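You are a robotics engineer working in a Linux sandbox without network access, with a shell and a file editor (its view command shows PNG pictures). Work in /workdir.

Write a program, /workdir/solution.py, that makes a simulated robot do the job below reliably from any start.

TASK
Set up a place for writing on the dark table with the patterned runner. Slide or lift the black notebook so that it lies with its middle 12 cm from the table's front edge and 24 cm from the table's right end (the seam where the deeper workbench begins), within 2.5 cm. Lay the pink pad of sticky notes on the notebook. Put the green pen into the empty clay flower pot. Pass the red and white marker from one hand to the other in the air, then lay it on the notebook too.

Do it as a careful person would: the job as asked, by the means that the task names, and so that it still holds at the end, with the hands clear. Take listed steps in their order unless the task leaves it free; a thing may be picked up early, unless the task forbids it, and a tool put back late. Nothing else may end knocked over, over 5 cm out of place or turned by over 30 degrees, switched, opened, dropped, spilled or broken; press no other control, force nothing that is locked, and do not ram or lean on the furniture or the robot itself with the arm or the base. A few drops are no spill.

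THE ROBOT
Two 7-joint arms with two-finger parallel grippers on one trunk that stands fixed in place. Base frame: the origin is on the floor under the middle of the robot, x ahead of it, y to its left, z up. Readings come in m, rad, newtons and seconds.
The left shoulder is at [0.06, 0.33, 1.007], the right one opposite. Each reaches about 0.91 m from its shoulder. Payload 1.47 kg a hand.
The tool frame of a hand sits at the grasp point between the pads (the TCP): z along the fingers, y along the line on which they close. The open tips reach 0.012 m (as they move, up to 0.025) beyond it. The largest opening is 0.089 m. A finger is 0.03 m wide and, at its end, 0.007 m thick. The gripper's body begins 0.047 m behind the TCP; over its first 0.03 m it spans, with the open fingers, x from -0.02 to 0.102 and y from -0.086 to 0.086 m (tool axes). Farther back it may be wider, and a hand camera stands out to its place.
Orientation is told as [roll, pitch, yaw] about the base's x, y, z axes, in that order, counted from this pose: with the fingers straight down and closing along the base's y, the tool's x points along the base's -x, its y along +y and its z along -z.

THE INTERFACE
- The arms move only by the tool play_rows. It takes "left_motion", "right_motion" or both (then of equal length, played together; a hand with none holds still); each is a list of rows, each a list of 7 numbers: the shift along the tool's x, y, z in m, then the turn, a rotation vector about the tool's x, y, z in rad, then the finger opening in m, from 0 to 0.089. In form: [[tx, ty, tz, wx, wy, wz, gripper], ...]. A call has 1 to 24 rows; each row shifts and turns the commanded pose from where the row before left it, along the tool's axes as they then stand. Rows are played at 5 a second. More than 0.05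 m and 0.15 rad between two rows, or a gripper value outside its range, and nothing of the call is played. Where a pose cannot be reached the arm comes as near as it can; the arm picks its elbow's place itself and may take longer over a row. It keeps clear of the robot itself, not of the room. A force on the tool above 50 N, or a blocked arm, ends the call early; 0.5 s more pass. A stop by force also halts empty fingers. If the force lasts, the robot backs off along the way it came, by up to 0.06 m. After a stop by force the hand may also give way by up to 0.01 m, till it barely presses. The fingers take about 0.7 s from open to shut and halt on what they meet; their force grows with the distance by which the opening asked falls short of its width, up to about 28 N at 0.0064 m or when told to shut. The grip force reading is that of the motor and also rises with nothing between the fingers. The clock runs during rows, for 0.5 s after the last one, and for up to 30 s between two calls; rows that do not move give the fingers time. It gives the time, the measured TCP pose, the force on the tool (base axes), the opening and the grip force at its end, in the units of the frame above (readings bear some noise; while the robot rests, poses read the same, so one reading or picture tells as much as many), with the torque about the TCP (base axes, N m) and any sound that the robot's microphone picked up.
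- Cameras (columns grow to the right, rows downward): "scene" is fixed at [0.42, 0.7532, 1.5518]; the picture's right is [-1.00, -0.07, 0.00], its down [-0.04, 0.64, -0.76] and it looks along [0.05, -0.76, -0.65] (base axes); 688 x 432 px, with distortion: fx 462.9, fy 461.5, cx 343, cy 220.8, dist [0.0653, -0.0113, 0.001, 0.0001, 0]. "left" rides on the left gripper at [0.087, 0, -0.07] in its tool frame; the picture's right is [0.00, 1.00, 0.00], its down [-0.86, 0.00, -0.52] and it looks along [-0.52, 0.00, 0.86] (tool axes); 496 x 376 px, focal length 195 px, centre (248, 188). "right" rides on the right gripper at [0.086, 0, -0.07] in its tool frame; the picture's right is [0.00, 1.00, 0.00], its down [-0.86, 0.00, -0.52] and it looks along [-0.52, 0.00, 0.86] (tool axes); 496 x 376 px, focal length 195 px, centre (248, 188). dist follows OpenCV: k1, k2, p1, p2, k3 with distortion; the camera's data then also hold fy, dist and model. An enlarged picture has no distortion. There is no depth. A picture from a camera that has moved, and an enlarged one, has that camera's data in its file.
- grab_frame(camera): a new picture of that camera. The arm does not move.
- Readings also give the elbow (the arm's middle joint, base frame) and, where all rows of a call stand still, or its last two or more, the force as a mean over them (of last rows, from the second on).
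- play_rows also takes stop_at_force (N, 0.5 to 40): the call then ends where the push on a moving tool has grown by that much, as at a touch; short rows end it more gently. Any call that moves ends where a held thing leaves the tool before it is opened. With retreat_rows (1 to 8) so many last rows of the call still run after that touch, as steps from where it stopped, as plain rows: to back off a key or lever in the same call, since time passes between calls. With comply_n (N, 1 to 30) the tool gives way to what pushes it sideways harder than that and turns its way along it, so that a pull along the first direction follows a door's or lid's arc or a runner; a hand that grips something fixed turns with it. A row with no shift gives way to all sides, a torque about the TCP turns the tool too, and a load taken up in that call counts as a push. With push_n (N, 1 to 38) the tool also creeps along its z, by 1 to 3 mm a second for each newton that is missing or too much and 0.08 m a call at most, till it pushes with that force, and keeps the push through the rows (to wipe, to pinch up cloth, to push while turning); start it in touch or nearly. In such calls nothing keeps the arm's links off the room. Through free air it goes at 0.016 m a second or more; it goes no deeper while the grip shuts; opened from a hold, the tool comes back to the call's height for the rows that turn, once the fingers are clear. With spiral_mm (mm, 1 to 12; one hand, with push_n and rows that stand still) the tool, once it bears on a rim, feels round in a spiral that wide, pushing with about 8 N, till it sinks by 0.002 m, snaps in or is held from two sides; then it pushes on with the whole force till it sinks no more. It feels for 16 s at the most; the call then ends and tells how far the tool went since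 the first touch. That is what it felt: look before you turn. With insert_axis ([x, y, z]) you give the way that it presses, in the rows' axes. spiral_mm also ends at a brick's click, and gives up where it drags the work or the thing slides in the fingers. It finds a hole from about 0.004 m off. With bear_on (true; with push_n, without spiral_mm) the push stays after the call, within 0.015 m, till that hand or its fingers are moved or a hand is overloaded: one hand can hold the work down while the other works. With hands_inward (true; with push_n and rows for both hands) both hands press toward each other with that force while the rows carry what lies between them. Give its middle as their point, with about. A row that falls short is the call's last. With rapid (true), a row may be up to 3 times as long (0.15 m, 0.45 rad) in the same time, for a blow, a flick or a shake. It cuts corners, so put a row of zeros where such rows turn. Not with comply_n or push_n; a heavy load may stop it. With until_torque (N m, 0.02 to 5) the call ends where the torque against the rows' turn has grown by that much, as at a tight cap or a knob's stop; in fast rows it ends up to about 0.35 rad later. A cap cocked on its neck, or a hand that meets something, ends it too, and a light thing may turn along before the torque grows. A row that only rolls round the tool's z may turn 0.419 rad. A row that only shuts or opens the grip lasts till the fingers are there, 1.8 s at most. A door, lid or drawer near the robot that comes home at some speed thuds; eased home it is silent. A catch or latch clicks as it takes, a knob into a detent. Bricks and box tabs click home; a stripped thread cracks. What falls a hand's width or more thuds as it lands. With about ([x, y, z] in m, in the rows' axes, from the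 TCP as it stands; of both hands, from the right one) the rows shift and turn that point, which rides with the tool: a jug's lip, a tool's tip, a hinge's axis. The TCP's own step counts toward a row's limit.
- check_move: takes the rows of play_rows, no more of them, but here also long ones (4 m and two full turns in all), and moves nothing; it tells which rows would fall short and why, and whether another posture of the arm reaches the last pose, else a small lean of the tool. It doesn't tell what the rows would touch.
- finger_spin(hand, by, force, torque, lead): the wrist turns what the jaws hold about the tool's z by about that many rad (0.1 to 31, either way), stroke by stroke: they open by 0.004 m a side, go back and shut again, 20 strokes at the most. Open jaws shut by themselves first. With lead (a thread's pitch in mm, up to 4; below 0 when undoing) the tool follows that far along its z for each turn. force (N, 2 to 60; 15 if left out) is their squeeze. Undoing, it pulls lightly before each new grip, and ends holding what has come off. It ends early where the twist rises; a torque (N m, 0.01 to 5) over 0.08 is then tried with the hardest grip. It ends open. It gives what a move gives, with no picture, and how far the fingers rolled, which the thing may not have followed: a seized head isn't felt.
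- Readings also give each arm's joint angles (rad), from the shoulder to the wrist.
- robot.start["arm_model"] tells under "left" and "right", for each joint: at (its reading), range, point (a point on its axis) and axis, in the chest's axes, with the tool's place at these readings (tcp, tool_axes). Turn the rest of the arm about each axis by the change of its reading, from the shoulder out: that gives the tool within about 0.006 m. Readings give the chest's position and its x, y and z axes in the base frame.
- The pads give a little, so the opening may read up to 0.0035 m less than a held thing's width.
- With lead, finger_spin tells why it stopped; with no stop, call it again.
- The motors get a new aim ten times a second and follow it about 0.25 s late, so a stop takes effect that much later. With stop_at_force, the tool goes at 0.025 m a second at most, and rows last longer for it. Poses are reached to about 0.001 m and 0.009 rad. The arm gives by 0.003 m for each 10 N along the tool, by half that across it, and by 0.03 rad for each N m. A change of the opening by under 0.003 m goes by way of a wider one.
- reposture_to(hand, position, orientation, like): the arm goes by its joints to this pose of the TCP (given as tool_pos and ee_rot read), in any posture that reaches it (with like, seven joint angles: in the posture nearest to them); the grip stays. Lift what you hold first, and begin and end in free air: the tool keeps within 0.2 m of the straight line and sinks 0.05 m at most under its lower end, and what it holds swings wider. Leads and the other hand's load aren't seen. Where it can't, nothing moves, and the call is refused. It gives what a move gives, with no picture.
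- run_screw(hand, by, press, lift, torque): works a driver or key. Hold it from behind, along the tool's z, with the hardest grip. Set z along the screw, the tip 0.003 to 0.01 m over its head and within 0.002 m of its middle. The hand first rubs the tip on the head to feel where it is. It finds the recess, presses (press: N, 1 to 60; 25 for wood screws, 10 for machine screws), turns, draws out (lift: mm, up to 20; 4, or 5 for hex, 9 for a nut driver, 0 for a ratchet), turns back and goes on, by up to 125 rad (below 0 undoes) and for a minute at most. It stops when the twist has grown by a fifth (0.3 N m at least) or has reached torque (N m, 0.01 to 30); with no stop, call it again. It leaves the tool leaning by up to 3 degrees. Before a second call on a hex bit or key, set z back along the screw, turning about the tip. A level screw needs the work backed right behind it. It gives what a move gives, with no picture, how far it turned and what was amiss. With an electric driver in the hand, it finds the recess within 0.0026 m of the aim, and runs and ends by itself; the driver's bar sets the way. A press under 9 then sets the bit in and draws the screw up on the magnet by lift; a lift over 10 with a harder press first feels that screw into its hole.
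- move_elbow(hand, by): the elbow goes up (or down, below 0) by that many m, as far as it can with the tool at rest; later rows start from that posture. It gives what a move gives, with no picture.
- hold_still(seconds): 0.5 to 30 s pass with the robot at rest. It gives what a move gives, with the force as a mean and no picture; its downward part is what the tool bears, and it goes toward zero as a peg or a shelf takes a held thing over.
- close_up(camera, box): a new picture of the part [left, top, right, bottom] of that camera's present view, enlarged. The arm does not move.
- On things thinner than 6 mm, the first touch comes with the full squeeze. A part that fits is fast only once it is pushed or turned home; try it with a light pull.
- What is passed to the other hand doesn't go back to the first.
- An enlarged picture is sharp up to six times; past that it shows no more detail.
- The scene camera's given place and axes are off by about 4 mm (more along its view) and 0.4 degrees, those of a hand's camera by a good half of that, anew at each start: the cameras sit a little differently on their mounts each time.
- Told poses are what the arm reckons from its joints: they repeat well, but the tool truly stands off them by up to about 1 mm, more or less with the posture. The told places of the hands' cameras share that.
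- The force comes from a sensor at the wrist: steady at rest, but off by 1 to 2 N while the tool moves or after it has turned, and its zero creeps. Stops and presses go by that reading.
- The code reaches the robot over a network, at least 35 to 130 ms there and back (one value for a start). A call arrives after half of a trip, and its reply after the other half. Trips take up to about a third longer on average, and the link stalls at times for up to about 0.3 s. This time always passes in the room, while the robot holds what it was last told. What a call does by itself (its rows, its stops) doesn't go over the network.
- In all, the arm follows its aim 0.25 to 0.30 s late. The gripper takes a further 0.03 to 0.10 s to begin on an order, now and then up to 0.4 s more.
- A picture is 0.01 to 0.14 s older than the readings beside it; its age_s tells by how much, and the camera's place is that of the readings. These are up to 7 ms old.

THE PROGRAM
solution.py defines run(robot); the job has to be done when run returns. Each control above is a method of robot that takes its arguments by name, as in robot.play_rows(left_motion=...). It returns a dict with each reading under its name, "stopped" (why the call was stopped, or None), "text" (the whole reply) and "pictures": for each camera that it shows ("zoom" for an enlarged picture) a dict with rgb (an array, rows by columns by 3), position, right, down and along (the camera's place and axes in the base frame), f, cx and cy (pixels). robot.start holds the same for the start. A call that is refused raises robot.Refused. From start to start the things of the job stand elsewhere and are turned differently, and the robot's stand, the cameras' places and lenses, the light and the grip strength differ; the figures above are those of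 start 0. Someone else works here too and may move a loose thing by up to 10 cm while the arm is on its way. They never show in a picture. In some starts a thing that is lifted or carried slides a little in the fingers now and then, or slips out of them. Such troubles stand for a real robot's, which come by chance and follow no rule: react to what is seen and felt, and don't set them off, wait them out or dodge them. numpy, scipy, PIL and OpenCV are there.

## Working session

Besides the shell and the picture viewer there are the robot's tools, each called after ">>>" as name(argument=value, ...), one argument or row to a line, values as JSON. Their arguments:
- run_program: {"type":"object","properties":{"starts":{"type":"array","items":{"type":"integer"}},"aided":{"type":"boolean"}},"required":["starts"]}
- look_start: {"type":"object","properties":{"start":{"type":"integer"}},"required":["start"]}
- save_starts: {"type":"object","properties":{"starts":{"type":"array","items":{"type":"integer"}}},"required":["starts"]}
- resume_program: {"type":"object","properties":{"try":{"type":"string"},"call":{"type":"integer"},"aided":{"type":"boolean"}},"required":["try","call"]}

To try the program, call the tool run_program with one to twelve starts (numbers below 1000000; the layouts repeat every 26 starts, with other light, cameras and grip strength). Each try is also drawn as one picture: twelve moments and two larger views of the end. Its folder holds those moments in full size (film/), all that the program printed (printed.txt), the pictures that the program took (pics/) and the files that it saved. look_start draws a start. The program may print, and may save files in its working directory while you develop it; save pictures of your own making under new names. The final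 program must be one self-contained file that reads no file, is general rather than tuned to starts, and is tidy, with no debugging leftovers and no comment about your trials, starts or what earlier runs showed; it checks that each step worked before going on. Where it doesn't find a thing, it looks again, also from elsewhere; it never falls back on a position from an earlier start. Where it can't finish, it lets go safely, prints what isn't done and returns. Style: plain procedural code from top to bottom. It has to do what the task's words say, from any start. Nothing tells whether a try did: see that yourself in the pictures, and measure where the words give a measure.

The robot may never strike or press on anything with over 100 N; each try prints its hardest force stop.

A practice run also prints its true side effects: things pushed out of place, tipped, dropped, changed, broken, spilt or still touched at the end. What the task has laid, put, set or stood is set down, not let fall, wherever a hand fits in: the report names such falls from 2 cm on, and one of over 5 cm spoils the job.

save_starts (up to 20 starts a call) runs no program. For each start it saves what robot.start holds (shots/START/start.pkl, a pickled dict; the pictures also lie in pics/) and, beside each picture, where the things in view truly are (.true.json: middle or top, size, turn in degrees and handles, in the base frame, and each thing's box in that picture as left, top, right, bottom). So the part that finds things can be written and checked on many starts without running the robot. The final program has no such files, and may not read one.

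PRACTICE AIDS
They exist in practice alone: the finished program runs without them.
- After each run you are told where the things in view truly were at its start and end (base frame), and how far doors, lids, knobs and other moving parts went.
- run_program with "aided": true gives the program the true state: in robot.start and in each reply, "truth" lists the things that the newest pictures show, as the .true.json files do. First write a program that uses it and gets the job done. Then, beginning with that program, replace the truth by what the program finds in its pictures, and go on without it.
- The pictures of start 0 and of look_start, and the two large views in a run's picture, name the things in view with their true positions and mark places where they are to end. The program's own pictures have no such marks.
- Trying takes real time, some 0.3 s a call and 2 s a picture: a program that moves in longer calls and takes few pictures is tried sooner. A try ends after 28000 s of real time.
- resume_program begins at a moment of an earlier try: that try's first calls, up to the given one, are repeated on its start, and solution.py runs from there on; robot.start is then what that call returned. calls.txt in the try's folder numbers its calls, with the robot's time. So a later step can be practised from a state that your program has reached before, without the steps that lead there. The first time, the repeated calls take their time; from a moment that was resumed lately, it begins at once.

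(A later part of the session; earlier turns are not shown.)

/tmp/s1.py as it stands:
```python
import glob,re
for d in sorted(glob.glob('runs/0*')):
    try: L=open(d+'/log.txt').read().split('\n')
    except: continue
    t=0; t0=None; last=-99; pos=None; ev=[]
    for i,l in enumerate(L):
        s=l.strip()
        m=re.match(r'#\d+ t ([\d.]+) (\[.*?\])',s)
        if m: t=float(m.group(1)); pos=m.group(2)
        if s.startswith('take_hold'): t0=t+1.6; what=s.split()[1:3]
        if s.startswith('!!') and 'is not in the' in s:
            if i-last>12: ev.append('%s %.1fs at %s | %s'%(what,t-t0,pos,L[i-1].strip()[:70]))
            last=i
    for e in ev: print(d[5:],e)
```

>>> run_program(
  starts=[100,101,102,103,104,105,106,107,108,109,110,111],
  aided=true,
)

```text
start 100: the program ran to its end; ended at 350 s after 224 calls; force stops 0; side effects: none; picture: runs/013_start100/film.png
truly, at the start (base frame, m): black notebook middle [0.5, 0.121, 0.909], turned 0.0 degrees; dark table top top [0.54, -0.17, 0.9], turned -90.0 degrees; sticky notes middle [0.65, 0.18, 0.905], turned -90.0 degrees; pen middle [0.567, 0.285, 0.905], turned 10.0 degrees; clay plant pot middle [0.724, -0.02, 0.95], turned 6.0 degrees; marker pen middle [0.748, -0.201, 0.909], turned 52.0 degrees; notebook cover middle [0.501, 0.121, 0.917], turned to -0.0 degrees (shut 0.0, open 178.0); elastic band middle [0.553, 0.121, 0.918], slid to -0.0 (shut 0.0, open 0.029)
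truly, at the end (base frame, m): black notebook middle [0.569, -0.143, 0.909], turned 0.0 degrees; dark table top top [0.54, -0.17, 0.9], turned -90.0 degrees; sticky notes middle [0.555, -0.094, 0.923], turned -90.0 degrees; pen middle [0.722, -0.033, 0.966], turned 83.0 degrees; clay plant pot middle [0.724, -0.02, 0.95], turned 6.0 degrees; marker pen middle [0.576, -0.196, 0.929], turned -180.0 degrees; hex driver middle [0.566, 0.442, 0.908], turned -86.0 degrees; hex driver middle [0.565, 0.461, 0.908], turned -88.0 degrees; hex driver middle [0.564, 0.48, 0.908], turned -88.0 degrees; bottle opener middle [0.505, -0.346, 0.906], turned -146.0 degrees; hex driver middle [0.563, 0.499, 0.908], turned -88.0 degrees; key ring middle [0.536, -0.325, 0.903], turned to -0.5 degrees (shut -5.0, open 150.0); red battery lead middle [0.72, 0.42, 0.992]; black battery lead middle [0.725, 0.419, 0.995]; nut bag middle [0.499, 0.706, 0.929], turned -43.0 degrees; pack A yellow plug middle [0.722, 0.476, 0.992], turned 7.0 degrees
truly, parts that move: notebook cover turns from 0 (shut) to 178 (open) degrees: -0 at the start, -0 to -0 on the way, -0 at the end; elastic band slides from 0 (shut) to 29 (open) mm: -0 at the start, -0 to -0 on the way, 0 at the end; key ring turns from -5 (shut) to 150 (open) degrees: -0.5 at the start, -0.5 to -0.5 on the way, -0.5 at the end; carton outer flap turns from 0 (shut) to 110 (open) degrees: 112 at the start, 112 to 112 on the way, 112 at the end; carton inner flap turns from 0 (shut) to 110 (open) degrees: 122 at the start, 107 to 122 on the way, 122 at the end; toadstool garden turns from 0 (shut) to 360 (open) degrees: -0 at the start, -0 to -0 on the way, -0 at the end; winding key turns from 0 (shut) to 190 (open) degrees: -0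 at the start, -0 to -0 on the way, -0 at the end; carton outer flap turns from 0 (shut) to 110 (open) degrees: 112 at the start, 112 to 112 on the way, 112 at the end
Trying again to put the pen into the pot: the pen seems to have been moved
Trying again to put the pen into the pot: the pen is not in the left hand

start 101: the program ran to its end; ended at 275 s after 161 calls; force stops 0; side effects: none; picture: runs/013_start101/film.png
truly, at the start (base frame, m): black notebook middle [0.5, 0.121, 0.909], turned 0.0 degrees; dark table top top [0.54, -0.17, 0.9], turned -90.0 degrees; sticky notes middle [0.638, 0.179, 0.905], turned -67.0 degrees; pen middle [0.554, 0.374, 0.905], turned -28.0 degrees; clay plant pot middle [0.727, 0.01, 0.95], turned 90.0 degrees; marker pen middle [0.754, -0.228, 0.909], turned 102.0 degrees; notebook cover middle [0.501, 0.121, 0.917], turned to -0.0 degrees (shut 0.0, open 178.0)
truly, at the end (base frame, m): black notebook middle [0.574, -0.146, 0.909], turned 1.0 degrees; dark table top top [0.54, -0.17, 0.9], turned -90.0 degrees; sticky notes middle [0.567, -0.099, 0.923], turned -89.0 degrees; pen middle [0.73, -0.003, 0.966], turned 115.0 degrees; clay plant pot middle [0.727, 0.01, 0.95], turned 90.0 degrees; marker pen middle [0.578, -0.196, 0.927], turned 3.0 degrees; hex driver middle [0.566, 0.442, 0.908], turned -86.0 degrees; hex driver middle [0.565, 0.461, 0.908], turned -88.0 degrees; hex driver middle [0.564, 0.48, 0.908], turned -88.0 degrees; bottle opener middle [0.505, -0.346, 0.906], turned -146.0 degrees; hex driver middle [0.563, 0.499, 0.908], turned -88.0 degrees; key ring middle [0.536, -0.325, 0.903], turned to -0.5 degrees (shut -5.0, open 150.0); red battery lead middle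 [0.72, 0.42, 0.992]; black battery lead middle [0.725, 0.419, 0.995]; pack A yellow plug middle [0.722, 0.476, 0.992], turned 7.0 degrees; pack A white balance plug middle [0.72, 0.434, 0.978], turned 15.0 degrees
truly, parts that move: notebook cover turns from 0 (shut) to 178 (open) degrees: -0 at the start, -0 to -0 on the way, -0 at the end; carton outer flap turns from 0 (shut) to 110 (open) degrees: 112 at the start, 112 to 112 on the way, 112 at the end; carton inner flap turns from 0 (shut) to 110 (open) degrees: 122 at the start, 107 to 122 on the way, 122 at the end; toadstool garden turns from 0 (shut) to 360 (open) degrees: -0 at the start, -0 to -0 on the way, -0 at the end; elastic band slides from 0 (shut) to 29 (open) mm: -0 at the start, -0 to 1 on the way, 1 at the end; key ring turns from -5 (shut) to 150 (open) degrees: -0.5 at the start, -0.5 to -0.5 on the way, -0.5 at the end; carton outer flap turns from 0 (shut) to 110 (open) degrees: 112 at the start, 112 to 112 on the way, 112 at the end; carton inner flap turns from 0 (shut) to 110 (open) degrees: 107 at the start, 107 to 107 on the way, 107 at the end

start 102: the program ran to its end; ended at 406 s after 243 calls; force stops 0; side effects: none; picture: runs/013_start102/film.png
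truly, at the start (base frame, m): black notebook middle [0.55, 0.121, 0.909], turned 0.0 degrees; dark table top top [0.59, -0.17, 0.9], turned -90.0 degrees; sticky notes middle [0.7, 0.18, 0.905], turned -90.0 degrees; pen middle [0.638, 0.326, 0.905], turned -108.0 degrees; clay plant pot middle [0.728, 0.054, 0.95], turned -93.0 degrees; marker pen middle [0.822, -0.259, 0.909], turned 79.0 degrees; notebook cover middle [0.551, 0.121, 0.917], turned to -0.0 degrees (shut 0.0, open 178.0); elastic band middle [0.603, 0.121, 0.918], slid to -0.0 (shut 0.0, open 0.029)
truly, at the end (base frame, m): black notebook middle [0.623, -0.151, 0.909], turned 0.0 degrees; dark table top top [0.59, -0.17, 0.9], turned -90.0 degrees; sticky notes middle [0.617, -0.097, 0.923], turned -89.0 degrees; pen middle [0.734, 0.042, 0.966], turned 116.0 degrees; clay plant pot middle [0.728, 0.054, 0.95], turned -93.0 degrees; marker pen middle [0.625, -0.19, 0.929], turned -180.0 degrees; hex driver middle [0.616, 0.442, 0.908], turned -86.0 degrees; hex driver middle [0.615, 0.461, 0.908], turned -88.0 degrees; bottle opener middle [0.555, -0.346, 0.906], turned -146.0 degrees; hex driver middle [0.614, 0.48, 0.908], turned -88.0 degrees; hex driver middle [0.613, 0.499, 0.908], turned -88.0 degrees; key ring middle [0.586, -0.325, 0.903], turned to -0.5 degrees (shut -5.0, open 150.0)
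truly, parts that move: notebook cover turns from 0 (shut) to 178 (open) degrees: -0 at the start, -0 to -0 on the way, -0 at the end; elastic band slides from 0 (shut) to 29 (open) mm: -0 at the start, -0 to -0 on the way, 0 at the end; carton outer flap turns from 0 (shut) to 110 (open) degrees: 112 at the start, 112 to 112 on the way, 112 at the end; carton inner flap turns from 0 (shut) to 110 (open) degrees: 122 at the start, 107 to 122 on the way, 107 at the end; toadstool garden turns from 0 (shut) to 360 (open) degrees: -0 at the start, -0 to -0 on the way, -0 at the end; key ring turns from -5 (shut) to 150 (open) degrees: -0.5 at the start, -0.5 to -0.5 on the way, -0.5 at the end; carton inner flap turns from 0 (shut) to 110 (open) degrees: 122 at the start, 122 to 122 on the way, 122 at the end; carton inner flap turns from 0 (shut) to 110 (open) degrees: 107 at the start, 107 to 107 on the way, 107 at the end
Trying again to put the pen into the pot: the pen is not in the left hand

start 103: the program ran to its end; ended at 280 s after 166 calls; force stops 0; side effects: none; picture: runs/013_start103/film.png
truly, at the start (base frame, m): black notebook middle [0.5, 0.171, 0.909], turned 0.0 degrees; dark table top top [0.54, -0.12, 0.9], turned -90.0 degrees; sticky notes middle [0.66, 0.198, 0.905], turned 86.0 degrees; pen middle [0.571, 0.363, 0.905], turned -115.0 degrees; clay plant pot middle [0.712, -0.012, 0.95], turned 2.0 degrees; marker pen middle [0.768, -0.287, 0.909], turned 119.0 degrees; notebook cover middle [0.501, 0.171, 0.917], turned to -0.0 degrees (shut 0.0, open 178.0)
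truly, at the end (base frame, m): black notebook middle [0.572, -0.096, 0.909], turned 0.0 degrees; dark table top top [0.54, -0.12, 0.9], turned -90.0 degrees; sticky notes middle [0.553, -0.045, 0.923], turned 90.0 degrees; pen middle [0.721, -0.024, 0.966], turned 108.0 degrees; clay plant pot middle [0.712, -0.012, 0.95], turned 2.0 degrees; marker pen middle [0.575, -0.155, 0.927], turned -2.0 degrees; hex driver middle [0.566, 0.493, 0.908], turned -86.0 degrees; hex driver middle [0.565, 0.511, 0.908], turned -88.0 degrees; hex driver middle [0.564, 0.531, 0.908], turned -88.0 degrees; bottle opener middle [0.505, -0.296, 0.906], turned -146.0 degrees; hex driver middle [0.562, 0.55, 0.908], turned -88.0 degrees; key ring middle [0.537, -0.275, 0.903], turned to -0.5 degrees (shut -5.0, open 150.0); narrow battery strap middle [0.687, 0.351, 0.903], turned -95.0 degrees
truly, parts that move: notebook cover turns from 0 (shut) to 178 (open) degrees: -0 at the start, -0 to -0 on the way, -0 at the end; elastic band slides from 0 (shut) to 29 (open) mm: -0 at the start, -0 to 1.2 on the way, 1.2 at the end; carton outer flap turns from 0 (shut) to 110 (open) degrees: 112 at the start, 112 to 112 on the way, 112 at the end; carton inner flap turns from 0 (shut) to 110 (open) degrees: 122 at the start, 107 to 122 on the way, 122 at the end; toadstool garden turns from 0 (shut) to 360 (open) degrees: -0 at the start, -0 to -0 on the way, -0 at the end; key ring turns from -5 (shut) to 150 (open) degrees: -0.5 at the start, -0.5 to -0.5 on the way, -0.5 at the end; kitchen scale tare button slides from 0 (shut) to 2 (open) mm: -0 at the start, -0 to -0 on the way, -0 at the end; winding key turns from 0 (shut) to 190 (open) degrees: -0 at the start, -0 to -0 on the way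, -0 at the end
Trying again to slide the notebook to its place: the notebook seems to have been moved

start 104: the program ran to its end; ended at 280 s after 169 calls; force stops 0; side effects: none; picture: runs/013_start104/film.png
truly, at the start (base frame, m): black notebook middle [0.5, 0.121, 0.909], turned 0.0 degrees; dark table top top [0.54, -0.17, 0.9], turned -90.0 degrees; sticky notes middle [0.681, 0.14, 0.905], turned 1.0 degrees; pen middle [0.61, 0.344, 0.905], turned 41.0 degrees; clay plant pot middle [0.7, 0.03, 0.95], turned -90.0 degrees; marker pen middle [0.706, -0.145, 0.909], turned -115.0 degrees; notebook cover middle [0.501, 0.121, 0.917], turned to -0.0 degrees (shut 0.0, open 178.0)
truly, at the end (base frame, m): black notebook middle [0.571, -0.148, 0.909], turned 0.0 degrees; dark table top top [0.54, -0.17, 0.9], turned -90.0 degrees; sticky notes middle [0.569, -0.099, 0.923], turned 1.0 degrees; pen middle [0.71, 0.019, 0.965], turned 119.0 degrees; clay plant pot middle [0.7, 0.03, 0.95], turned -90.0 degrees; marker pen middle [0.574, -0.194, 0.927], turned 16.0 degrees; hex driver middle [0.566, 0.442, 0.908], turned -86.0 degrees; hex driver middle [0.565, 0.461, 0.908], turned -88.0 degrees; hex driver middle [0.564, 0.48, 0.908], turned -88.0 degrees; bottle opener middle [0.505, -0.346, 0.906], turned -146.0 degrees; hex driver middle [0.563, 0.499, 0.908], turned -88.0 degrees; key ring middle [0.536, -0.325, 0.903], turned to -0.5 degrees (shut -5.0, open 150.0); red battery lead middle [0.72, 0.42, 0.992]; nut bag middle [0.499, 0.706, 0.929], turned -43.0 degrees; black battery lead middle [0.725, 0.419, 0.995]; pack A yellow plug middle [0.722, 0.476, 0.992], turned 7.0 degrees
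truly, parts that move: notebook cover turns from 0 (shut) to 178 (open) degrees: -0 at the start, -0 to -0 on the way, -0 at the end; key ring turns from -5 (shut) to 150 (open) degrees: -0.5 at the start, -0.5 to -0.5 on the way, -0.5 at the end; carton outer flap turns from 0 (shut) to 110 (open) degrees: 112 at the start, 112 to 112 on the way, 112 at the end; carton inner flap turns from 0 (shut) to 110 (open) degrees: 122 at the start, 107 to 122 on the way, 122 at the end; toadstool garden turns from 0 (shut) to 360 (open) degrees: -0 at the start, -0 to -0 on the way, -0 at the end; elastic band slides from 0 (shut) to 29 (open) mm: -0 at the start, -0 to 0.9 on the way, 0.9 at the end; winding key turns from 0 (shut) to 190 (open) degrees: -0 at the start, -0 to -0 on the way, -0 at the end; carton inner flap turns from 0 (shut) to 110 (open) degrees: 107 at the start, 107 to 107 on the way, 107 at the end

start 105: the program ran to its end; ended at 285 s after 175 calls; force stops 0; side effects: none; picture: runs/013_start105/film.png
truly, at the start (base frame, m): black notebook middle [0.5, 0.171, 0.909], turned 0.0 degrees; dark table top top [0.54, -0.12, 0.9], turned -90.0 degrees; sticky notes middle [0.675, 0.194, 0.905], turned 82.0 degrees; pen middle [0.561, 0.364, 0.905], turned 120.0 degrees; clay plant pot middle [0.7, 0.08, 0.95], turned -90.0 degrees; marker pen middle [0.742, -0.153, 0.909], turned -128.0 degrees; notebook cover middle [0.501, 0.171, 0.917], turned to -0.0 degrees (shut 0.0, open 178.0); elastic band middle [0.553, 0.171, 0.918], slid to -0.0 (shut 0.0, open 0.029)
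truly, at the end (base frame, m): black notebook middle [0.574, -0.097, 0.909], turned 0.0 degrees; dark table top top [0.54, -0.12, 0.9], turned -90.0 degrees; sticky notes middle [0.566, -0.043, 0.923], turned 90.0 degrees; pen middle [0.704, 0.066, 0.965], turned 118.0 degrees; clay plant pot middle [0.7, 0.08, 0.95], turned -90.0 degrees; marker pen middle [0.578, -0.144, 0.927], turned -1.0 degrees; hex driver middle [0.566, 0.492, 0.908], turned -86.0 degrees; hex driver middle [0.565, 0.511, 0.908], turned -88.0 degrees; hex driver middle [0.564, 0.53, 0.908], turned -88.0 degrees; bottle opener middle [0.505, -0.296, 0.906], turned -146.0 degrees; key ring middle [0.536, -0.275, 0.903], turned to -0.5 degrees (shut -5.0, open 150.0); red battery lead middle [0.72, 0.47, 0.992]; black battery lead middle [0.725, 0.469, 0.995]; narrow battery strap middle [0.687, 0.351, 0.903], turned -95.0 degrees; battery pack middle [0.724, 0.449, 0.937], turned -75.0 degrees; red battery lead middle [0.758, 0.478, 0.996]
truly, parts that move: notebook cover turns from 0 (shut) to 178 (open) degrees: -0 at the start, -0 to -0 on the way, -0 at the end; elastic band slides from 0 (shut) to 29 (open) mm: -0 at the start, -0 to 0.8 on the way, 0.8 at the end; carton outer flap turns from 0 (shut) to 110 (open) degrees: 112 at the start, 112 to 112 on the way, 112 at the end; carton inner flap turns from 0 (shut) to 110 (open) degrees: 122 at the start, 107 to 122 on the way, 122 at the end; toadstool garden turns from 0 (shut) to 360 (open) degrees: -0 at the start, -0 to -0 on the way, -0 at the end; key ring turns from -5 (shut) to 150 (open) degrees: -0.5 at the start, -0.5 to -0.5 on the way, -0.5 at the end; winding key turns from 0 (shut) to 190 (open) degrees: -0 at the start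, -0 to -0 on the way, -0 at the end; carton inner flap turns from 0 (shut) to 110 (open) degrees: 122 at the start, 122 to 122 on the way, 122 at the end

start 106: the program ran to its end; ended at 294 s after 182 calls; force stops 0; side effects: none; picture: runs/013_start106/film.png
truly, at the start (base frame, m): black notebook middle [0.5, 0.071, 0.909], turned 0.0 degrees; dark table top top [0.54, -0.22, 0.9], turned -90.0 degrees; sticky notes middle [0.635, 0.105, 0.905], turned 88.0 degrees; pen middle [0.546, 0.331, 0.905], turned -15.0 degrees; clay plant pot middle [0.661, -0.018, 0.95], turned 99.0 degrees; marker pen middle [0.676, -0.212, 0.909], turned 84.0 degrees; notebook cover middle [0.501, 0.071, 0.917], turned to -0.0 degrees (shut 0.0, open 178.0); elastic band middle [0.553, 0.071, 0.918], slid to -0.0 (shut 0.0, open 0.029); hex driver middle [0.566, 0.392, 0.908], turned -86.0 degrees; hex driver middle [0.565, 0.411, 0.908], turned -88.0 degrees; bottle opener middle [0.505, -0.396, 0.906], turned -146.0 degrees; hex driver middle [0.564, 0.43, 0.908], turned -88.0 degrees; hex driver middle [0.563, 0.449, 0.908], turned -88.0 degrees
truly, at the end (base frame, m): black notebook middle [0.571, -0.204, 0.909], turned 1.0 degrees; dark table top top [0.54, -0.22, 0.9], turned -90.0 degrees; sticky notes middle [0.567, -0.153, 0.923], turned 92.0 degrees; pen middle [0.671, -0.029, 0.966], turned 116.0 degrees; clay plant pot middle [0.661, -0.018, 0.95], turned 99.0 degrees; marker pen middle [0.579, -0.238, 0.927], turned 18.0 degrees; bottle opener middle [0.505, -0.396, 0.906], turned -146.0 degrees; hex driver middle [0.564, 0.43, 0.908], turned -88.0 degrees; hex driver middle [0.565, 0.411, 0.908], turned -88.0 degrees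; hex driver middle [0.563, 0.449, 0.908], turned -88.0 degrees; hex driver middle [0.566, 0.392, 0.908], turned -86.0 degrees; notebook cover middle [0.572, -0.204, 0.917], turned to -0.0 degrees (shut 0.0, open 178.0); pack A yellow plug middle [0.722, 0.426, 0.992], turned 7.0 degrees; red battery lead middle [0.72, 0.37, 0.992]; black battery lead middle [0.725, 0.369, 0.995]; pack A white balance plug middle [0.72, 0.384, 0.978], turned 15.0 degrees
truly, parts that move: notebook cover turns from 0 (shut) to 178 (open) degrees: -0 at the start, -0 to -0 on the way, -0 at the end; elastic band slides from 0 (shut) to 29 (open) mm: -0 at the start, -0 to 1.1 on the way, 1.1 at the end; carton outer flap turns from 0 (shut) to 110 (open) degrees: 112 at the start, 112 to 112 on the way, 112 at the end; carton inner flap turns from 0 (shut) to 110 (open) degrees: 122 at the start, 122 to 122 on the way, 122 at the end; carton inner flap turns from 0 (shut) to 110 (open) degrees: 107 at the start, 107 to 107 on the way, 107 at the end; key ring turns from -5 (shut) to 150 (open) degrees: -0.5 at the start, -0.5 to -0.5 on the way, -0.5 at the end; carton inner flap turns from 0 (shut) to 110 (open) degrees: 122 at the start, 107 to 122 on the way, 107 at the end; toadstool garden turns from 0 (shut) to 360 (open) degrees: -0 at the start, -0 to -0 on the way, -0 at the end
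Trying again to pass the marker over and lay it on the notebook: a finger met something beside the marker

start 107: the program ran to its end; ended at 286 s after 166 calls; force stops 0; side effects: none; picture: runs/013_start107/film.png
truly, at the start (base frame, m): black notebook middle [0.5, 0.071, 0.909], turned 0.0 degrees; dark table top top [0.54, -0.22, 0.9], turned -90.0 degrees; sticky notes middle [0.669, 0.137, 0.905], turned 168.0 degrees; pen middle [0.578, 0.258, 0.905], turned -121.0 degrees; clay plant pot middle [0.674, -0.006, 0.95], turned 120.0 degrees; marker pen middle [0.684, -0.193, 0.909], turned 80.0 degrees; bottle opener middle [0.505, -0.396, 0.906], turned -146.0 degrees; notebook cover middle [0.501, 0.071, 0.917], turned to -0.0 degrees (shut 0.0, open 178.0); elastic band middle [0.553, 0.071, 0.918], slid to -0.0 (shut 0.0, open 0.029)
truly, at the end (base frame, m): black notebook middle [0.574, -0.196, 0.909], turned 1.0 degrees; dark table top top [0.54, -0.22, 0.9], turned -90.0 degrees; sticky notes middle [0.552, -0.145, 0.923], turned -179.0 degrees; pen middle [0.68, -0.018, 0.966], turned 115.0 degrees; clay plant pot middle [0.674, -0.006, 0.95], turned 120.0 degrees; marker pen middle [0.577, -0.25, 0.929], turned -149.0 degrees; bottle opener middle [0.505, -0.396, 0.906], turned -146.0 degrees; hex driver middle [0.564, 0.43, 0.908], turned -88.0 degrees; hex driver middle [0.565, 0.411, 0.908], turned -88.0 degrees; hex driver middle [0.563, 0.449, 0.908], turned -88.0 degrees; hex driver middle [0.566, 0.392, 0.908], turned -86.0 degrees; notebook cover middle [0.575, -0.196, 0.917], turned to -0.0 degrees (shut 0.0, open 178.0); elastic band middle [0.627, -0.195, 0.918], slid to 0.0 (shut 0.0, open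 0.029)
truly, parts that move: notebook cover turns from 0 (shut) to 178 (open) degrees: -0 at the start, -0 to -0 on the way, -0 at the end; elastic band slides from 0 (shut) to 29 (open) mm: -0 at the start, -0 to -0 on the way, 0 at the end; carton outer flap turns from 0 (shut) to 110 (open) degrees: 112 at the start, 112 to 112 on the way, 112 at the end; carton inner flap turns from 0 (shut) to 110 (open) degrees: 122 at the start, 122 to 122 on the way, 122 at the end; carton inner flap turns from 0 (shut) to 110 (open) degrees: 107 at the start, 107 to 107 on the way, 107 at the end; key ring turns from -5 (shut) to 150 (open) degrees: -0.5 at the start, -0.5 to -0.5 on the way, -0.5 at the end; carton inner flap turns from 0 (shut) to 110 (open) degrees: 122 at the start, 107 to 122 on the way, 107 at the end; toadstool garden turns from 0 (shut) to 360 (open) degrees: -0 at the start, -0 to -0 on the way, -0 at the end
Trying again to slide the notebook to its place: the notebook seems to have been moved

start 108: the program ran to its end; ended at 292 s after 173 calls; force stops 0; side effects: none; picture: runs/013_start108/film.png
truly, at the start (base frame, m): black notebook middle [0.55, 0.121, 0.909], turned 0.0 degrees; dark table top top [0.59, -0.17, 0.9], turned -90.0 degrees; sticky notes middle [0.692, 0.192, 0.905], turned 170.0 degrees; pen middle [0.645, 0.341, 0.905], turned -72.0 degrees; clay plant pot middle [0.699, 0.042, 0.95], turned 88.0 degrees; marker pen middle [0.74, -0.342, 0.909], turned 54.0 degrees; notebook cover middle [0.551, 0.121, 0.917], turned to -0.0 degrees (shut 0.0, open 178.0); elastic band middle [0.603, 0.121, 0.918], slid to -0.0 (shut 0.0, open 0.029)
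truly, at the end (base frame, m): black notebook middle [0.623, -0.147, 0.909], turned 1.0 degrees; dark table top top [0.59, -0.17, 0.9], turned -90.0 degrees; sticky notes middle [0.601, -0.094, 0.923], turned -179.0 degrees; pen middle [0.706, 0.028, 0.966], turned -65.0 degrees; clay plant pot middle [0.699, 0.042, 0.95], turned 88.0 degrees; marker pen middle [0.629, -0.18, 0.927], turned 18.0 degrees; hex driver middle [0.616, 0.442, 0.908], turned -86.0 degrees; hex driver middle [0.615, 0.461, 0.908], turned -88.0 degrees; bottle opener middle [0.555, -0.346, 0.906], turned -146.0 degrees; hex driver middle [0.614, 0.48, 0.908], turned -88.0 degrees; hex driver middle [0.613, 0.499, 0.908], turned -88.0 degrees; key ring middle [0.586, -0.325, 0.903], turned to -0.5 degrees (shut -5.0, open 150.0); nut bag middle [0.549, 0.706, 0.929], turned -43.0 degrees
truly, parts that move: notebook cover turns from 0 (shut) to 178 (open) degrees: -0 at the start, -0 to -0 on the way, -0 at the end; elastic band slides from 0 (shut) to 29 (open) mm: -0 at the start, -0 to -0 on the way, 0 at the end; carton outer flap turns from 0 (shut) to 110 (open) degrees: 112 at the start, 112 to 112 on the way, 112 at the end; carton inner flap turns from 0 (shut) to 110 (open) degrees: 122 at the start, 107 to 122 on the way, 122 at the end; key ring turns from -5 (shut) to 150 (open) degrees: -0.5 at the start, -0.5 to -0.5 on the way, -0.5 at the end; toadstool garden turns from 0 (shut) to 360 (open) degrees: -0 at the start, -0 to -0 on the way, -0 at the end; winding key turns from 0 (shut) to 190 (open) degrees: -0 at the start, -0 to -0 on the way, -0 at the end; carton inner flap turns from 0 (shut) to 110 (open) degrees: 107 at the start, 107 to 107 on the way, 107 at the end

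start 109: the program ran to its end; ended at 300 s after 178 calls; force stops 0; side effects: none; picture: runs/013_start109/film.png
truly, at the start (base frame, m): black notebook middle [0.5, 0.071, 0.909], turned 0.0 degrees; dark table top top [0.54, -0.22, 0.9], turned -90.0 degrees; sticky notes middle [0.68, 0.099, 0.905], turned -85.0 degrees; pen middle [0.525, 0.249, 0.905], turned 19.0 degrees; clay plant pot middle [0.7, -0.02, 0.95], turned -90.0 degrees; marker pen middle [0.738, -0.239, 0.909], turned 64.0 degrees; notebook cover middle [0.501, 0.071, 0.917], turned to -0.0 degrees (shut 0.0, open 178.0); elastic band middle [0.553, 0.071, 0.918], slid to -0.0 (shut 0.0, open 0.029); bottle opener middle [0.505, -0.396, 0.906], turned -146.0 degrees
truly, at the end (base frame, m): black notebook middle [0.572, -0.199, 0.909], turned 0.0 degrees; dark table top top [0.54, -0.22, 0.9], turned -90.0 degrees; sticky notes middle [0.569, -0.15, 0.923], turned -90.0 degrees; pen middle [0.708, -0.035, 0.966], turned -65.0 degrees; clay plant pot middle [0.7, -0.02, 0.95], turned -90.0 degrees; marker pen middle [0.574, -0.254, 0.929], turned 179.0 degrees; bottle opener middle [0.505, -0.396, 0.906], turned -146.0 degrees; red battery lead middle [0.72, 0.37, 0.992]; notebook cover middle [0.573, -0.199, 0.917], turned to -0.0 degrees (shut 0.0, open 178.0); black battery lead middle [0.725, 0.369, 0.995]; elastic band middle [0.625, -0.199, 0.918], slid to 0.0 (shut 0.0, open 0.029); red battery lead middle [0.758, 0.378, 0.996]
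truly, parts that move: notebook cover turns from 0 (shut) to 178 (open) degrees: -0 at the start, -0 to -0 on the way, -0 at the end; elastic band slides from 0 (shut) to 29 (open) mm: -0 at the start, -0 to -0 on the way, 0 at the end; carton outer flap turns from 0 (shut) to 110 (open) degrees: 112 at the start, 112 to 112 on the way, 112 at the end; carton inner flap turns from 0 (shut) to 110 (open) degrees: 122 at the start, 122 to 122 on the way, 122 at the end; carton inner flap turns from 0 (shut) to 110 (open) degrees: 107 at the start, 107 to 107 on the way, 107 at the end; key ring turns from -5 (shut) to 150 (open) degrees: -0.5 at the start, -0.5 to -0.5 on the way, -0.5 at the end; carton inner flap turns from 0 (shut) to 110 (open) degrees: 122 at the start, 107 to 122 on the way, 107 at the end; toadstool garden turns from 0 (shut) to 360 (open) degrees: -0 at the start, -0 to -0 on the way, -0 at the end
Trying again to pass the marker over and lay it on the notebook: the marker seems to have been moved

start 110: the program ran to its end; ended at 307 s after 180 calls; force stops 0; side effects: none; picture: runs/013_start110/film.png
truly, at the start (base frame, m): black notebook middle [0.5, 0.171, 0.909], turned 0.0 degrees; dark table top top [0.54, -0.12, 0.9], turned -90.0 degrees; sticky notes middle [0.65, 0.23, 0.905], turned -90.0 degrees; pen middle [0.556, 0.368, 0.905], turned 96.0 degrees; clay plant pot middle [0.7, 0.08, 0.95], turned -90.0 degrees; marker pen middle [0.751, -0.288, 0.909], turned 88.0 degrees; notebook cover middle [0.501, 0.171, 0.917], turned to -0.0 degrees (shut 0.0, open 178.0); elastic band middle [0.553, 0.171, 0.918], slid to -0.0 (shut 0.0, open 0.029)
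truly, at the end (base frame, m): black notebook middle [0.572, -0.099, 0.909], turned 0.0 degrees; dark table top top [0.54, -0.12, 0.9], turned -90.0 degrees; sticky notes middle [0.571, -0.049, 0.923], turned -90.0 degrees; pen middle [0.715, 0.073, 0.965], turned 126.0 degrees; clay plant pot middle [0.7, 0.08, 0.95], turned -90.0 degrees; marker pen middle [0.577, -0.15, 0.928], turned 1.0 degrees; hex driver middle [0.566, 0.492, 0.908], turned -86.0 degrees; hex driver middle [0.565, 0.511, 0.908], turned -88.0 degrees; hex driver middle [0.564, 0.53, 0.908], turned -88.0 degrees; bottle opener middle [0.505, -0.296, 0.906], turned -146.0 degrees; key ring middle [0.536, -0.275, 0.903], turned to -0.5 degrees (shut -5.0, open 150.0); red battery lead middle [0.72, 0.47, 0.992]; black battery lead middle [0.725, 0.469, 0.995]; pack A white balance plug middle [0.72, 0.484, 0.978], turned 15.0 degrees; pack A yellow plug middle [0.722, 0.526, 0.992], turned 7.0 degrees; narrow battery strap middle [0.687, 0.351, 0.903], turned -95.0 degrees
truly, parts that move: notebook cover turns from 0 (shut) to 178 (open) degrees: -0 at the start, -0 to -0 on the way, -0 at the end; elastic band slides from 0 (shut) to 29 (open) mm: -0 at the start, -0 to 0.9 on the way, 0.9 at the end; carton outer flap turns from 0 (shut) to 110 (open) degrees: 112 at the start, 112 to 112 on the way, 112 at the end; carton inner flap turns from 0 (shut) to 110 (open) degrees: 122 at the start, 107 to 122 on the way, 122 at the end; toadstool garden turns from 0 (shut) to 360 (open) degrees: -0 at the start, -0 to -0 on the way, -0 at the end; key ring turns from -5 (shut) to 150 (open) degrees: -0.5 at the start, -0.5 to -0.5 on the way, -0.5 at the end; winding key turns from 0 (shut) to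 190 (open) degrees: -0 at the start, -0 to -0 on the way, -0 at the end; carton inner flap turns from 0 (shut) to 110 (open) degrees: 122 at the start, 122 to 122 on the way, 122 at the end
Trying again to slide the notebook to its place: the notebook seems to have been moved

start 111: the program ran to its end; ended at 280 s after 188 calls; force stops 0; side effects: none; picture: runs/013_start111/film.png
truly, at the start (base frame, m): black notebook middle [0.45, 0.071, 0.909], turned 0.0 degrees; dark table top top [0.49, -0.22, 0.9], turned -90.0 degrees; sticky notes middle [0.57, 0.25, 0.905], turned -29.0 degrees; pen middle [0.425, 0.278, 0.905], turned 91.0 degrees; clay plant pot middle [0.601, -0.006, 0.95], turned 99.0 degrees; marker pen middle [0.694, -0.242, 0.909], turned -146.0 degrees; notebook cover middle [0.451, 0.071, 0.917], turned to -0.0 degrees (shut 0.0, open 178.0); key ring middle [0.487, -0.375, 0.903], turned to -0.5 degrees (shut -5.0, open 150.0); bottle opener middle [0.455, -0.396, 0.906], turned -146.0 degrees; elastic band middle [0.502, 0.071, 0.918], slid to -0.0 (shut 0.0, open 0.029)
truly, at the end (base frame, m): black notebook middle [0.521, -0.196, 0.909], turned 1.0 degrees; dark table top top [0.49, -0.22, 0.9], turned -90.0 degrees; sticky notes middle [0.518, -0.147, 0.923], turned -90.0 degrees; pen middle [0.612, -0.016, 0.965], turned 124.0 degrees; clay plant pot middle [0.601, -0.006, 0.95], turned 99.0 degrees; marker pen middle [0.526, -0.247, 0.927], turned 4.0 degrees; hex driver middle [0.514, 0.431, 0.908], turned -88.0 degrees; bottle opener middle [0.455, -0.396, 0.906], turned -146.0 degrees; hex driver middle [0.515, 0.411, 0.908], turned -88.0 degrees; hex driver middle [0.512, 0.45, 0.908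], turned -88.0 degrees; hex driver middle [0.516, 0.393, 0.908], turned -86.0 degrees; key ring middle [0.487, -0.375, 0.903], turned to -0.5 degrees (shut -5.0, open 150.0); nut bag middle [0.449, 0.656, 0.929], turned -43.0 degrees; pack A yellow plug middle [0.672, 0.426, 0.992], turned 7.0 degrees; red battery lead middle [0.67, 0.37, 0.992]; black battery lead middle [0.675, 0.369, 0.995]
truly, parts that move: notebook cover turns from 0 (shut) to 178 (open) degrees: -0 at the start, -0 to -0 on the way, -0 at the end; key ring turns from -5 (shut) to 150 (open) degrees: -0.5 at the start, -0.5 to -0.5 on the way, -0.5 at the end; elastic band slides from 0 (shut) to 29 (open) mm: -0 at the start, -0 to 0.1 on the way, 0.1 at the end; carton outer flap turns from 0 (shut) to 110 (open) degrees: 112 at the start, 112 to 112 on the way, 112 at the end; carton inner flap turns from 0 (shut) to 110 (open) degrees: 122 at the start, 122 to 122 on the way, 122 at the end; carton inner flap turns from 0 (shut) to 110 (open) degrees: 107 at the start, 107 to 107 on the way, 107 at the end; toadstool garden turns from 0 (shut) to 360 (open) degrees: -0 at the start, -0 to -0 on the way, -0 at the end; carton inner flap turns from 0 (shut) to 110 (open) degrees: 122 at the start, 107 to 122 on the way, 107 at the end
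Trying again to put the pen into the pot: the pen is not in the left hand
```

```bash
cd /workdir && cp -r src src_v13 && python3 S.py runs/013_* | grep -v "MOVED \[ *-\?[0-9] *-\?[0-9] *-\?[0-9]\]" | cut -c1-100; python3 /tmp/s1.py | grep 013
```

```text
== runs/013_start100 real 384.70027327537537 touch None
412 !! pick_up Error('the pen seems to have been moved')
493 TRUE pen [0.585, 0.253, 0.904] 27.0 54 INHAND [-15  18  37]
494 !! glide Error('the pen is not in the left hand')
625 TRUE pen [0.722, -0.033, 0.966] 83.0 107 MOVED [-14   0 -11] turn -27
== runs/013_start101 real 324.4177749156952 touch None
== runs/013_start102 real 476.4618356227875 touch None
467 TRUE pen [0.64, 0.327, 0.906] -107.0 19 INHAND [-2  0 33]
468 !! glide Error('the pen is not in the left hand')
581 has_slid  left pic34 -> True
585 TRUE pen [0.734, 0.148, 1.009] 125.0 89 INHAND [ 8 -1  4]
624 has_slid  left pic35 -> True
743 TRUE marker [0.813, -0.259, 0.943] 78.0 3 INHAND [ 7 -1 -1]
== runs/013_start103 real 357.2832043170929 touch None
131 TRUE notebook [0.511, 0.136, 0.909] 1.0 0 MOVED [ 11 -35   0] turn 1
136 TRUE notebook [0.526, 0.086, 0.909] 2.0 0 MOVED [ 15 -50   0] turn 1
143 !! draw_notebook Error('the notebook seems to have been moved')
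494 TRUE marker [0.768, -0.287, 0.943] 120.0 0 INHAND [14  0 -2]
== runs/013_start104 real 334.38280987739563 touch None
503 TRUE marker [0.705, -0.145, 0.945] -115.0 0 INHAND [ 7  2 -1]
== runs/013_start105 real 338.6911075115204 touch None
402 TRUE pen [0.652, 0.161, 1.012] 120.0 74 INHAND [10 -1 -2]
== runs/013_start106 real 359.5641839504242 touch None
520 !! pick_up Error('a finger met something beside the marker')
592 TRUE marker [0.676, -0.211, 0.941] 83.0 0 INHAND [9 0 2]
== runs/013_start107 real 347.4396388530731 touch None
128 TRUE notebook [0.523, -0.016, 0.909] 3.0 0 MOVED [ 23 -87   0] turn 3
139 !! draw_notebook Error('the notebook seems to have been moved')
== runs/013_start108 real 339.93934392929077 touch None
== runs/013_start109 real 372.4355821609497 touch None
495 TRUE marker [0.735, -0.181, 0.909] 65.0 0 MOVED [-3 58  0] turn 1
500 !! pick_up Error('the marker seems to have been moved')
== runs/013_start110 real 359.9890892505646 touch None
170 TRUE notebook [0.62, -0.094, 0.909] 1.0 0 MOVED [51 -7  0] turn 1
175 TRUE notebook [0.649, -0.098, 0.909] 1.0 0 MOVED [29 -4  0] turn 0
182 !! draw_notebook Error('the notebook seems to have been moved')
== runs/013_start111 real 341.92202401161194 touch None
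344 TRUE pen [0.454, 0.234, 0.905] 90.0 18 MOVED [ 29 -44   0] turn -1
358 !! take_hold Error('the pen is not in the left hand')
013_start100 ['left', '{pen'] 4.7s at [0.5692, 0.1936, 0.9611] | TRUE pen [0.585, 0.253, 0.904] 27.0 54 INHAND [-15  18  37]
013_start102 ['left', '{pen'] 1.1s at [0.6515, 0.3627, 0.9614] | TRUE pen [0.64, 0.327, 0.906] -107.0 19 INHAND [-2  0 33]
013_start111 ['left', '{pen'] -0.2s at [0.4238, 0.2381, 0.9277] | #100 t 145.4 [0.4238, 0.2381, 0.9277] w 0.0 F [0.4, 0.3, 0.4] q [0.4, 
```

```bash
cd /workdir && ./L 013_start106 492,521 150 | grep -v '^ *-> 0'; echo ----; ./L 013_start102 581,600 150| grep -v '^ *-> 0'; sed -n 590,604p runs/013_start102/log.txt | grep -E "locate|snap" | cut -c1-200; echo ---; sed -n 336,352p runs/013_start111/log.txt | cut -c1-230 | sed 's/ q .*//'
```

```text
 -> {marker [.676 -.211 .909] [.109 .994 .000] .909 .900}
pick_up (right left) {marker [.676 -.211 .909] [.109 .994 .000] .909 .900}
 choose_grip (right left) {marker [.676 -.211 .909] [.109 .994 .000] .909 .900} (-.040 .040 -.055 .055) -> (right .038 .040 180 0 14)
 park left
 travel right [.680 -.176 .973 264 0 14]
 #132 t 212.8 [.680,-.176,.974] w .038 F [0.2,-0.2,0.0] q [-0.2,0.6,0.6,1.3,-0.1,1.2,-1.2] 
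 glide right ([.678 -.184 .952 264 0 14]) .008
 #134 t 214.5 [.678,-.184,.950] w .038 F [0.1,-0.1,0.1] q [-0.3,0.6,0.6,1.4,-0.1,1.1,-1.2] 
 glide right ([.678 -.184 .928 264 0 14]) .004 {'stop_at_force': 4}
 #135 t 216.4 [.678,-.184,.934] w .038 F [-0.2,-0.1,0.5] q [-0.3,0.6,0.6,1.4,-0.1,1.1,-1.2] stop 6: the force on the tool changed by as much as 
 -> True
 set_fingers right .038
 #136 t 217.3 [.678,-.184,.934] w .038 F [-0.2,-0.2,-0.1] q [-0.3,0.6,0.6,1.4,-0.1,1.1,-1.2] 
 glide right ([.680 -.176 .973 264 0 14])
 #137 t 218.5 [.680,-.176,.973] w .038 F [-0.5,0.0,-0.2] q [-0.2,0.6,0.6,1.3,-0.1,1.2,-1.2] 
!! pick_up RuntimeError('a finger met something beside the marker')
find notebook right
----
has_slid left pic34 -> True
travel left [.723 .164 1.0481 120 0 96]
 #167 t 256.4 [.723,.164,1.0478] w .010 F [-2.1,1.2,3.2] q [-1.0,1.7,1.7,1.9,-0.4,0.2,-1.3] 
 TRUE pen [0.734,0.148,1.009] 125.0 89 INHAND [ 8 -1 4]
glide left ([.723 .164 1.1361 120 0 96] [.723 .064 1.1361 120 0 96] [.723 .064 1.0961 120 0 96]) .020
 #168 t 259.8 [.722,0.065,1.096] w .010 F [-2.2,1.1,3.2] q [-0.8,1.6,1.7,1.8,-0.4,-0.0,-1.2] 
 TRUE pen [0.733,0.048,1.057] 125.0 89 INHAND [8 0 4]
glide left ([.723 .064 1.0091 120 0 96]) .004 {'stop_at_force': 3}
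 #169 t 265.2 [0.722,.066,1.0537] w .010 F [-0.1,0.1,-0.2] q [-0.8,1.7,1.6,1.9,-0.4,-0.0,-1.3] stop 21: the arm was blocked (forearm on something ou
 TRUE pen [0.733,0.051,1.015] 70.0 90 INHAND [ 8 -1 3]
 -> True
glide left ([.723 .064 1.1361 120 0 96]) .015
 #170 t 267.1 [.722,.064,1.1365] w .010 F [0.0,-0.1,-0.5] q [-0.8,1.5,1.7,1.8,-0.3,-0.0,-1.1] 
 TRUE pen [0.733,0.049,1.097] 123.0 89 INHAND [ 8 -1 3]
park right
---
    glide  left arr 0.0400
      #95 t 139.6 [0.4247, 0.2364, 0.97] w 0.0888 F [-0.6, -1.3, 1.1]
      -> False
    -> 0
  snap left 20
  locate pic20 pen [0.4230 0.2772 0.9050] (0.0400 0.0400) {'strictness': 0.8} -> {pen [0.4238 0.2794 0.9050] [-0.0140 0.9999 0.0000] 0.8874}
  glide  left ([0.4244 0.2374 0.9496 91 0 0]) 0.0080
    #97 t 141.0 [0.4241, 0.237, 0.9499] w 0.0319 F [-0.8, -1.3, 0.6]
    TRUE pen [0.454, 0.234, 0.905] 90.0 18 MOVED [ 29 -44   0] turn -1
    -> False
  glide  left ([0.4244 0.2374 0.9256 91 0 0]) 0.0040 {'stop_at_force': 4}
    #98 t 143.3 [0.4246, 0.2376, 0.9269] w 0.0319 F [0.3, 0.4, 0.6]
    TRUE pen [0.455, 0.234, 0.905] 90.0 23 
    -> True
  withdraw  left {'up': 0.001}
    glide  left arr 0.0200
      #99 t 144.0 [0.4238, 0.2381, 0.9277] w 0.0319 F [0.3, 0.1, 0.5]
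```

```bash
cd /workdir && ./L 013_start102 505,583 190| grep -v '^ *-> 0' | grep -vE "^ *(find|park|-> \{)" | tail -32; ./L 013_start102 618,645 150 | grep -v '^ *-> 0' | head -16; grep -n "blocked" runs/01[23]*/log.txt | cut -c1-60; sed -n 169,171p runs/013_start102/calls.txt | cut -c1-400
```

```text
 travel left [.360 .420 1.2000 200 0 0]
 #146 t 227.7 [.357,.419,1.2008] w .088 F [-0.1,-0.3,-0.1] q [-0.9,-0.5,0.4,1.8,0.2,1.8,-0.2] 
 travel left [.561 .334 1.1300 180 0 0] [.604 .297 1.1045 220 0 20] [.604 .372 1.1045 140 0 20] [.588 .277 1.1045 260 0 20] [.528 .341 1.0905 160 0 40]
 #149 t 231.4 [.560,.335,1.1289] w .088 F [-0.1,-0.6,-0.4] q [-0.7,0.2,0.7,1.4,-0.1,1.6,0.1] 
pick_up (left right) {pen [.640 .326 .905] [-.302 -.953 .000] .886 .900}
 choose_grip (left right) {pen [.640 .326 .905] [-.302 -.953 .000] .886 .900} (-.042 .040) -> (left .032 -.042 0 0 7)
 travel left [.652 .363 .972 252 0 7]
 #152 t 235.8 [.653,.362,.972] w .088 F [-0.1,-0.2,0.2] q [-0.4,0.4,0.5,1.5,-0.4,1.2,1.4] 
 glide left ([.653 .364 .951 252 0 7]) .008
 #154 t 237.4 [.653,.364,0.95] w .031 F [0.2,0.0,0.2] q [-0.4,0.5,0.5,1.6,-0.4,1.2,1.5] 
 glide left ([.653 .364 .927 252 0 7]) .004 {'stop_at_force': 4}
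 #155 t 239.4 [.654,.363,.927] w .031 F [-0.3,0.2,0.1] q [-0.5,0.5,0.6,1.6,-0.4,1.1,1.5] 
 take_hold left {pen [.641 .326 .905] [-.302 -.953 .000] .719 .900}
 set_fingers left .000 3
 #156 t 241.1 [.654,.363,.927] w .010 F [0.0,-0.1,0.1] q [-0.5,0.5,0.6,1.6,-0.4,1.1,1.5] 
 TRUE pen [0.642,0.327,0.906] -108.0 40 
 #157 t 242.3 [.653,.365,.962] w .010 F [0.0,0.2,0.0] q [-0.5,0.4,0.6,1.5,-0.4,1.2,1.4] 
 TRUE pen [0.641,0.328,0.941] -108.0 40 INHAND [ 0 0 -1]
 -> left
travel left [.715 .190 .962 120 0 7]
 #159 t 247.0 [.716,0.19,.961] w .010 F [-0.4,0.0,-0.1] q [-0.3,0.9,0.9,1.1,-0.6,1.4,-0.6] 
 TRUE pen [0.698,0.224,0.94] 120.0 40 INHAND [ 0 -1 0]
travel left [.731 .146 1.0440 120 0 72]
 #162 t 250.7 [.730,.146,1.0443] w .010 F [-1.8,1.0,2.3] q [-1.0,1.2,1.5,1.8,-0.3,0.3,-1.0] 
 TRUE pen [0.733,0.146,1.001] 120.0 74 INHAND [ 1 -1 -2]
travel right [.545 .033 1.1232 100 -20 0] [.493 .003 1.1732 100 -20 0] [.515 .015 1.2051 80 -20 -20] [.562 -.027 1.1232 120 -20 0] [.459 .060 1.1361 220 20 40]
 TRUE pen [0.732,0.146,1.001] 120.0 73 
 #164 t 254.3 [.546,.033,1.1235] w .088 F [0.3,-0.5,-0.2] q [-1.4,-0.7,1.5,1.4,0.7,1.4,1.6] 
TRUE pen [0.733,0.146,1.001] 120.0 73 
has_slid left pic34 -> True
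travel left [.723 .164 1.0481 120 0 96]
 #176 t 278.4 [.543,0.039,1.1253] w .088 F [0.2,-0.1,-0.3] q [-1.4,-0.7,1.6,1.4,0.7,1.4,1.7] 
has_slid left pic35 -> True
travel left [.677 .145 1.0485 120 0 84]
 TRUE pen [0.734,0.149,1.009] 110.0 89 
 #179 t 280.3 [.677,.145,1.0481] w .010 F [0.1,-0.5,-0.4] q [-1.1,1.4,1.6,2.1,-0.4,0.1,-1.1] 
 TRUE pen [0.684,0.137,1.006] 117.0 82 INHAND [ 5 -1 3]
glide left ([.677 .145 1.1365 120 0 84] [.727 .058 1.1365 120 0 84] [.727 .058 1.0965 120 0 84]) .020
 #180 t 283.9 [.726,.057,1.096] w .010 F [0.2,-0.7,-0.7] q [-0.8,1.3,1.6,1.8,-0.3,0.1,-1.0] 
 TRUE pen [0.733,0.049,1.054] 120.0 82 INHAND [ 5 -1 2]
glide left ([.727 .058 1.0095 120 0 84]) .004 {'stop_at_force': 3}
 #181 t 288.9 [.726,.057,1.0194] w .010 F [0.3,-0.2,0.7] q [-0.8,1.5,1.5,1.8,-0.4,0.0,-1.1] stop 22: the force on the tool changed by as much as 
 TRUE pen [0.733,0.049,0.977] 120.0 82 INHAND [ 5 -1 3]
 -> True
withdraw left {'up': 0.002}
 #183 t 290.0 [.726,.057,1.0213] w .010 F [0.1,0.0,-0.3] q [-0.8,1.4,1.5,1.8,-0.4,0.0,-1.1] 
 TRUE pen [0.733,0.049,0.979] 120.0 82 INHAND [ 5 -1 3]
runs/013_start102/log.txt:593:  #169 t 265.2 [0.722, 0.0668,
169 265.2 s play_rows
170 267.1 s play_rows
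171 267.1 s check_move
```

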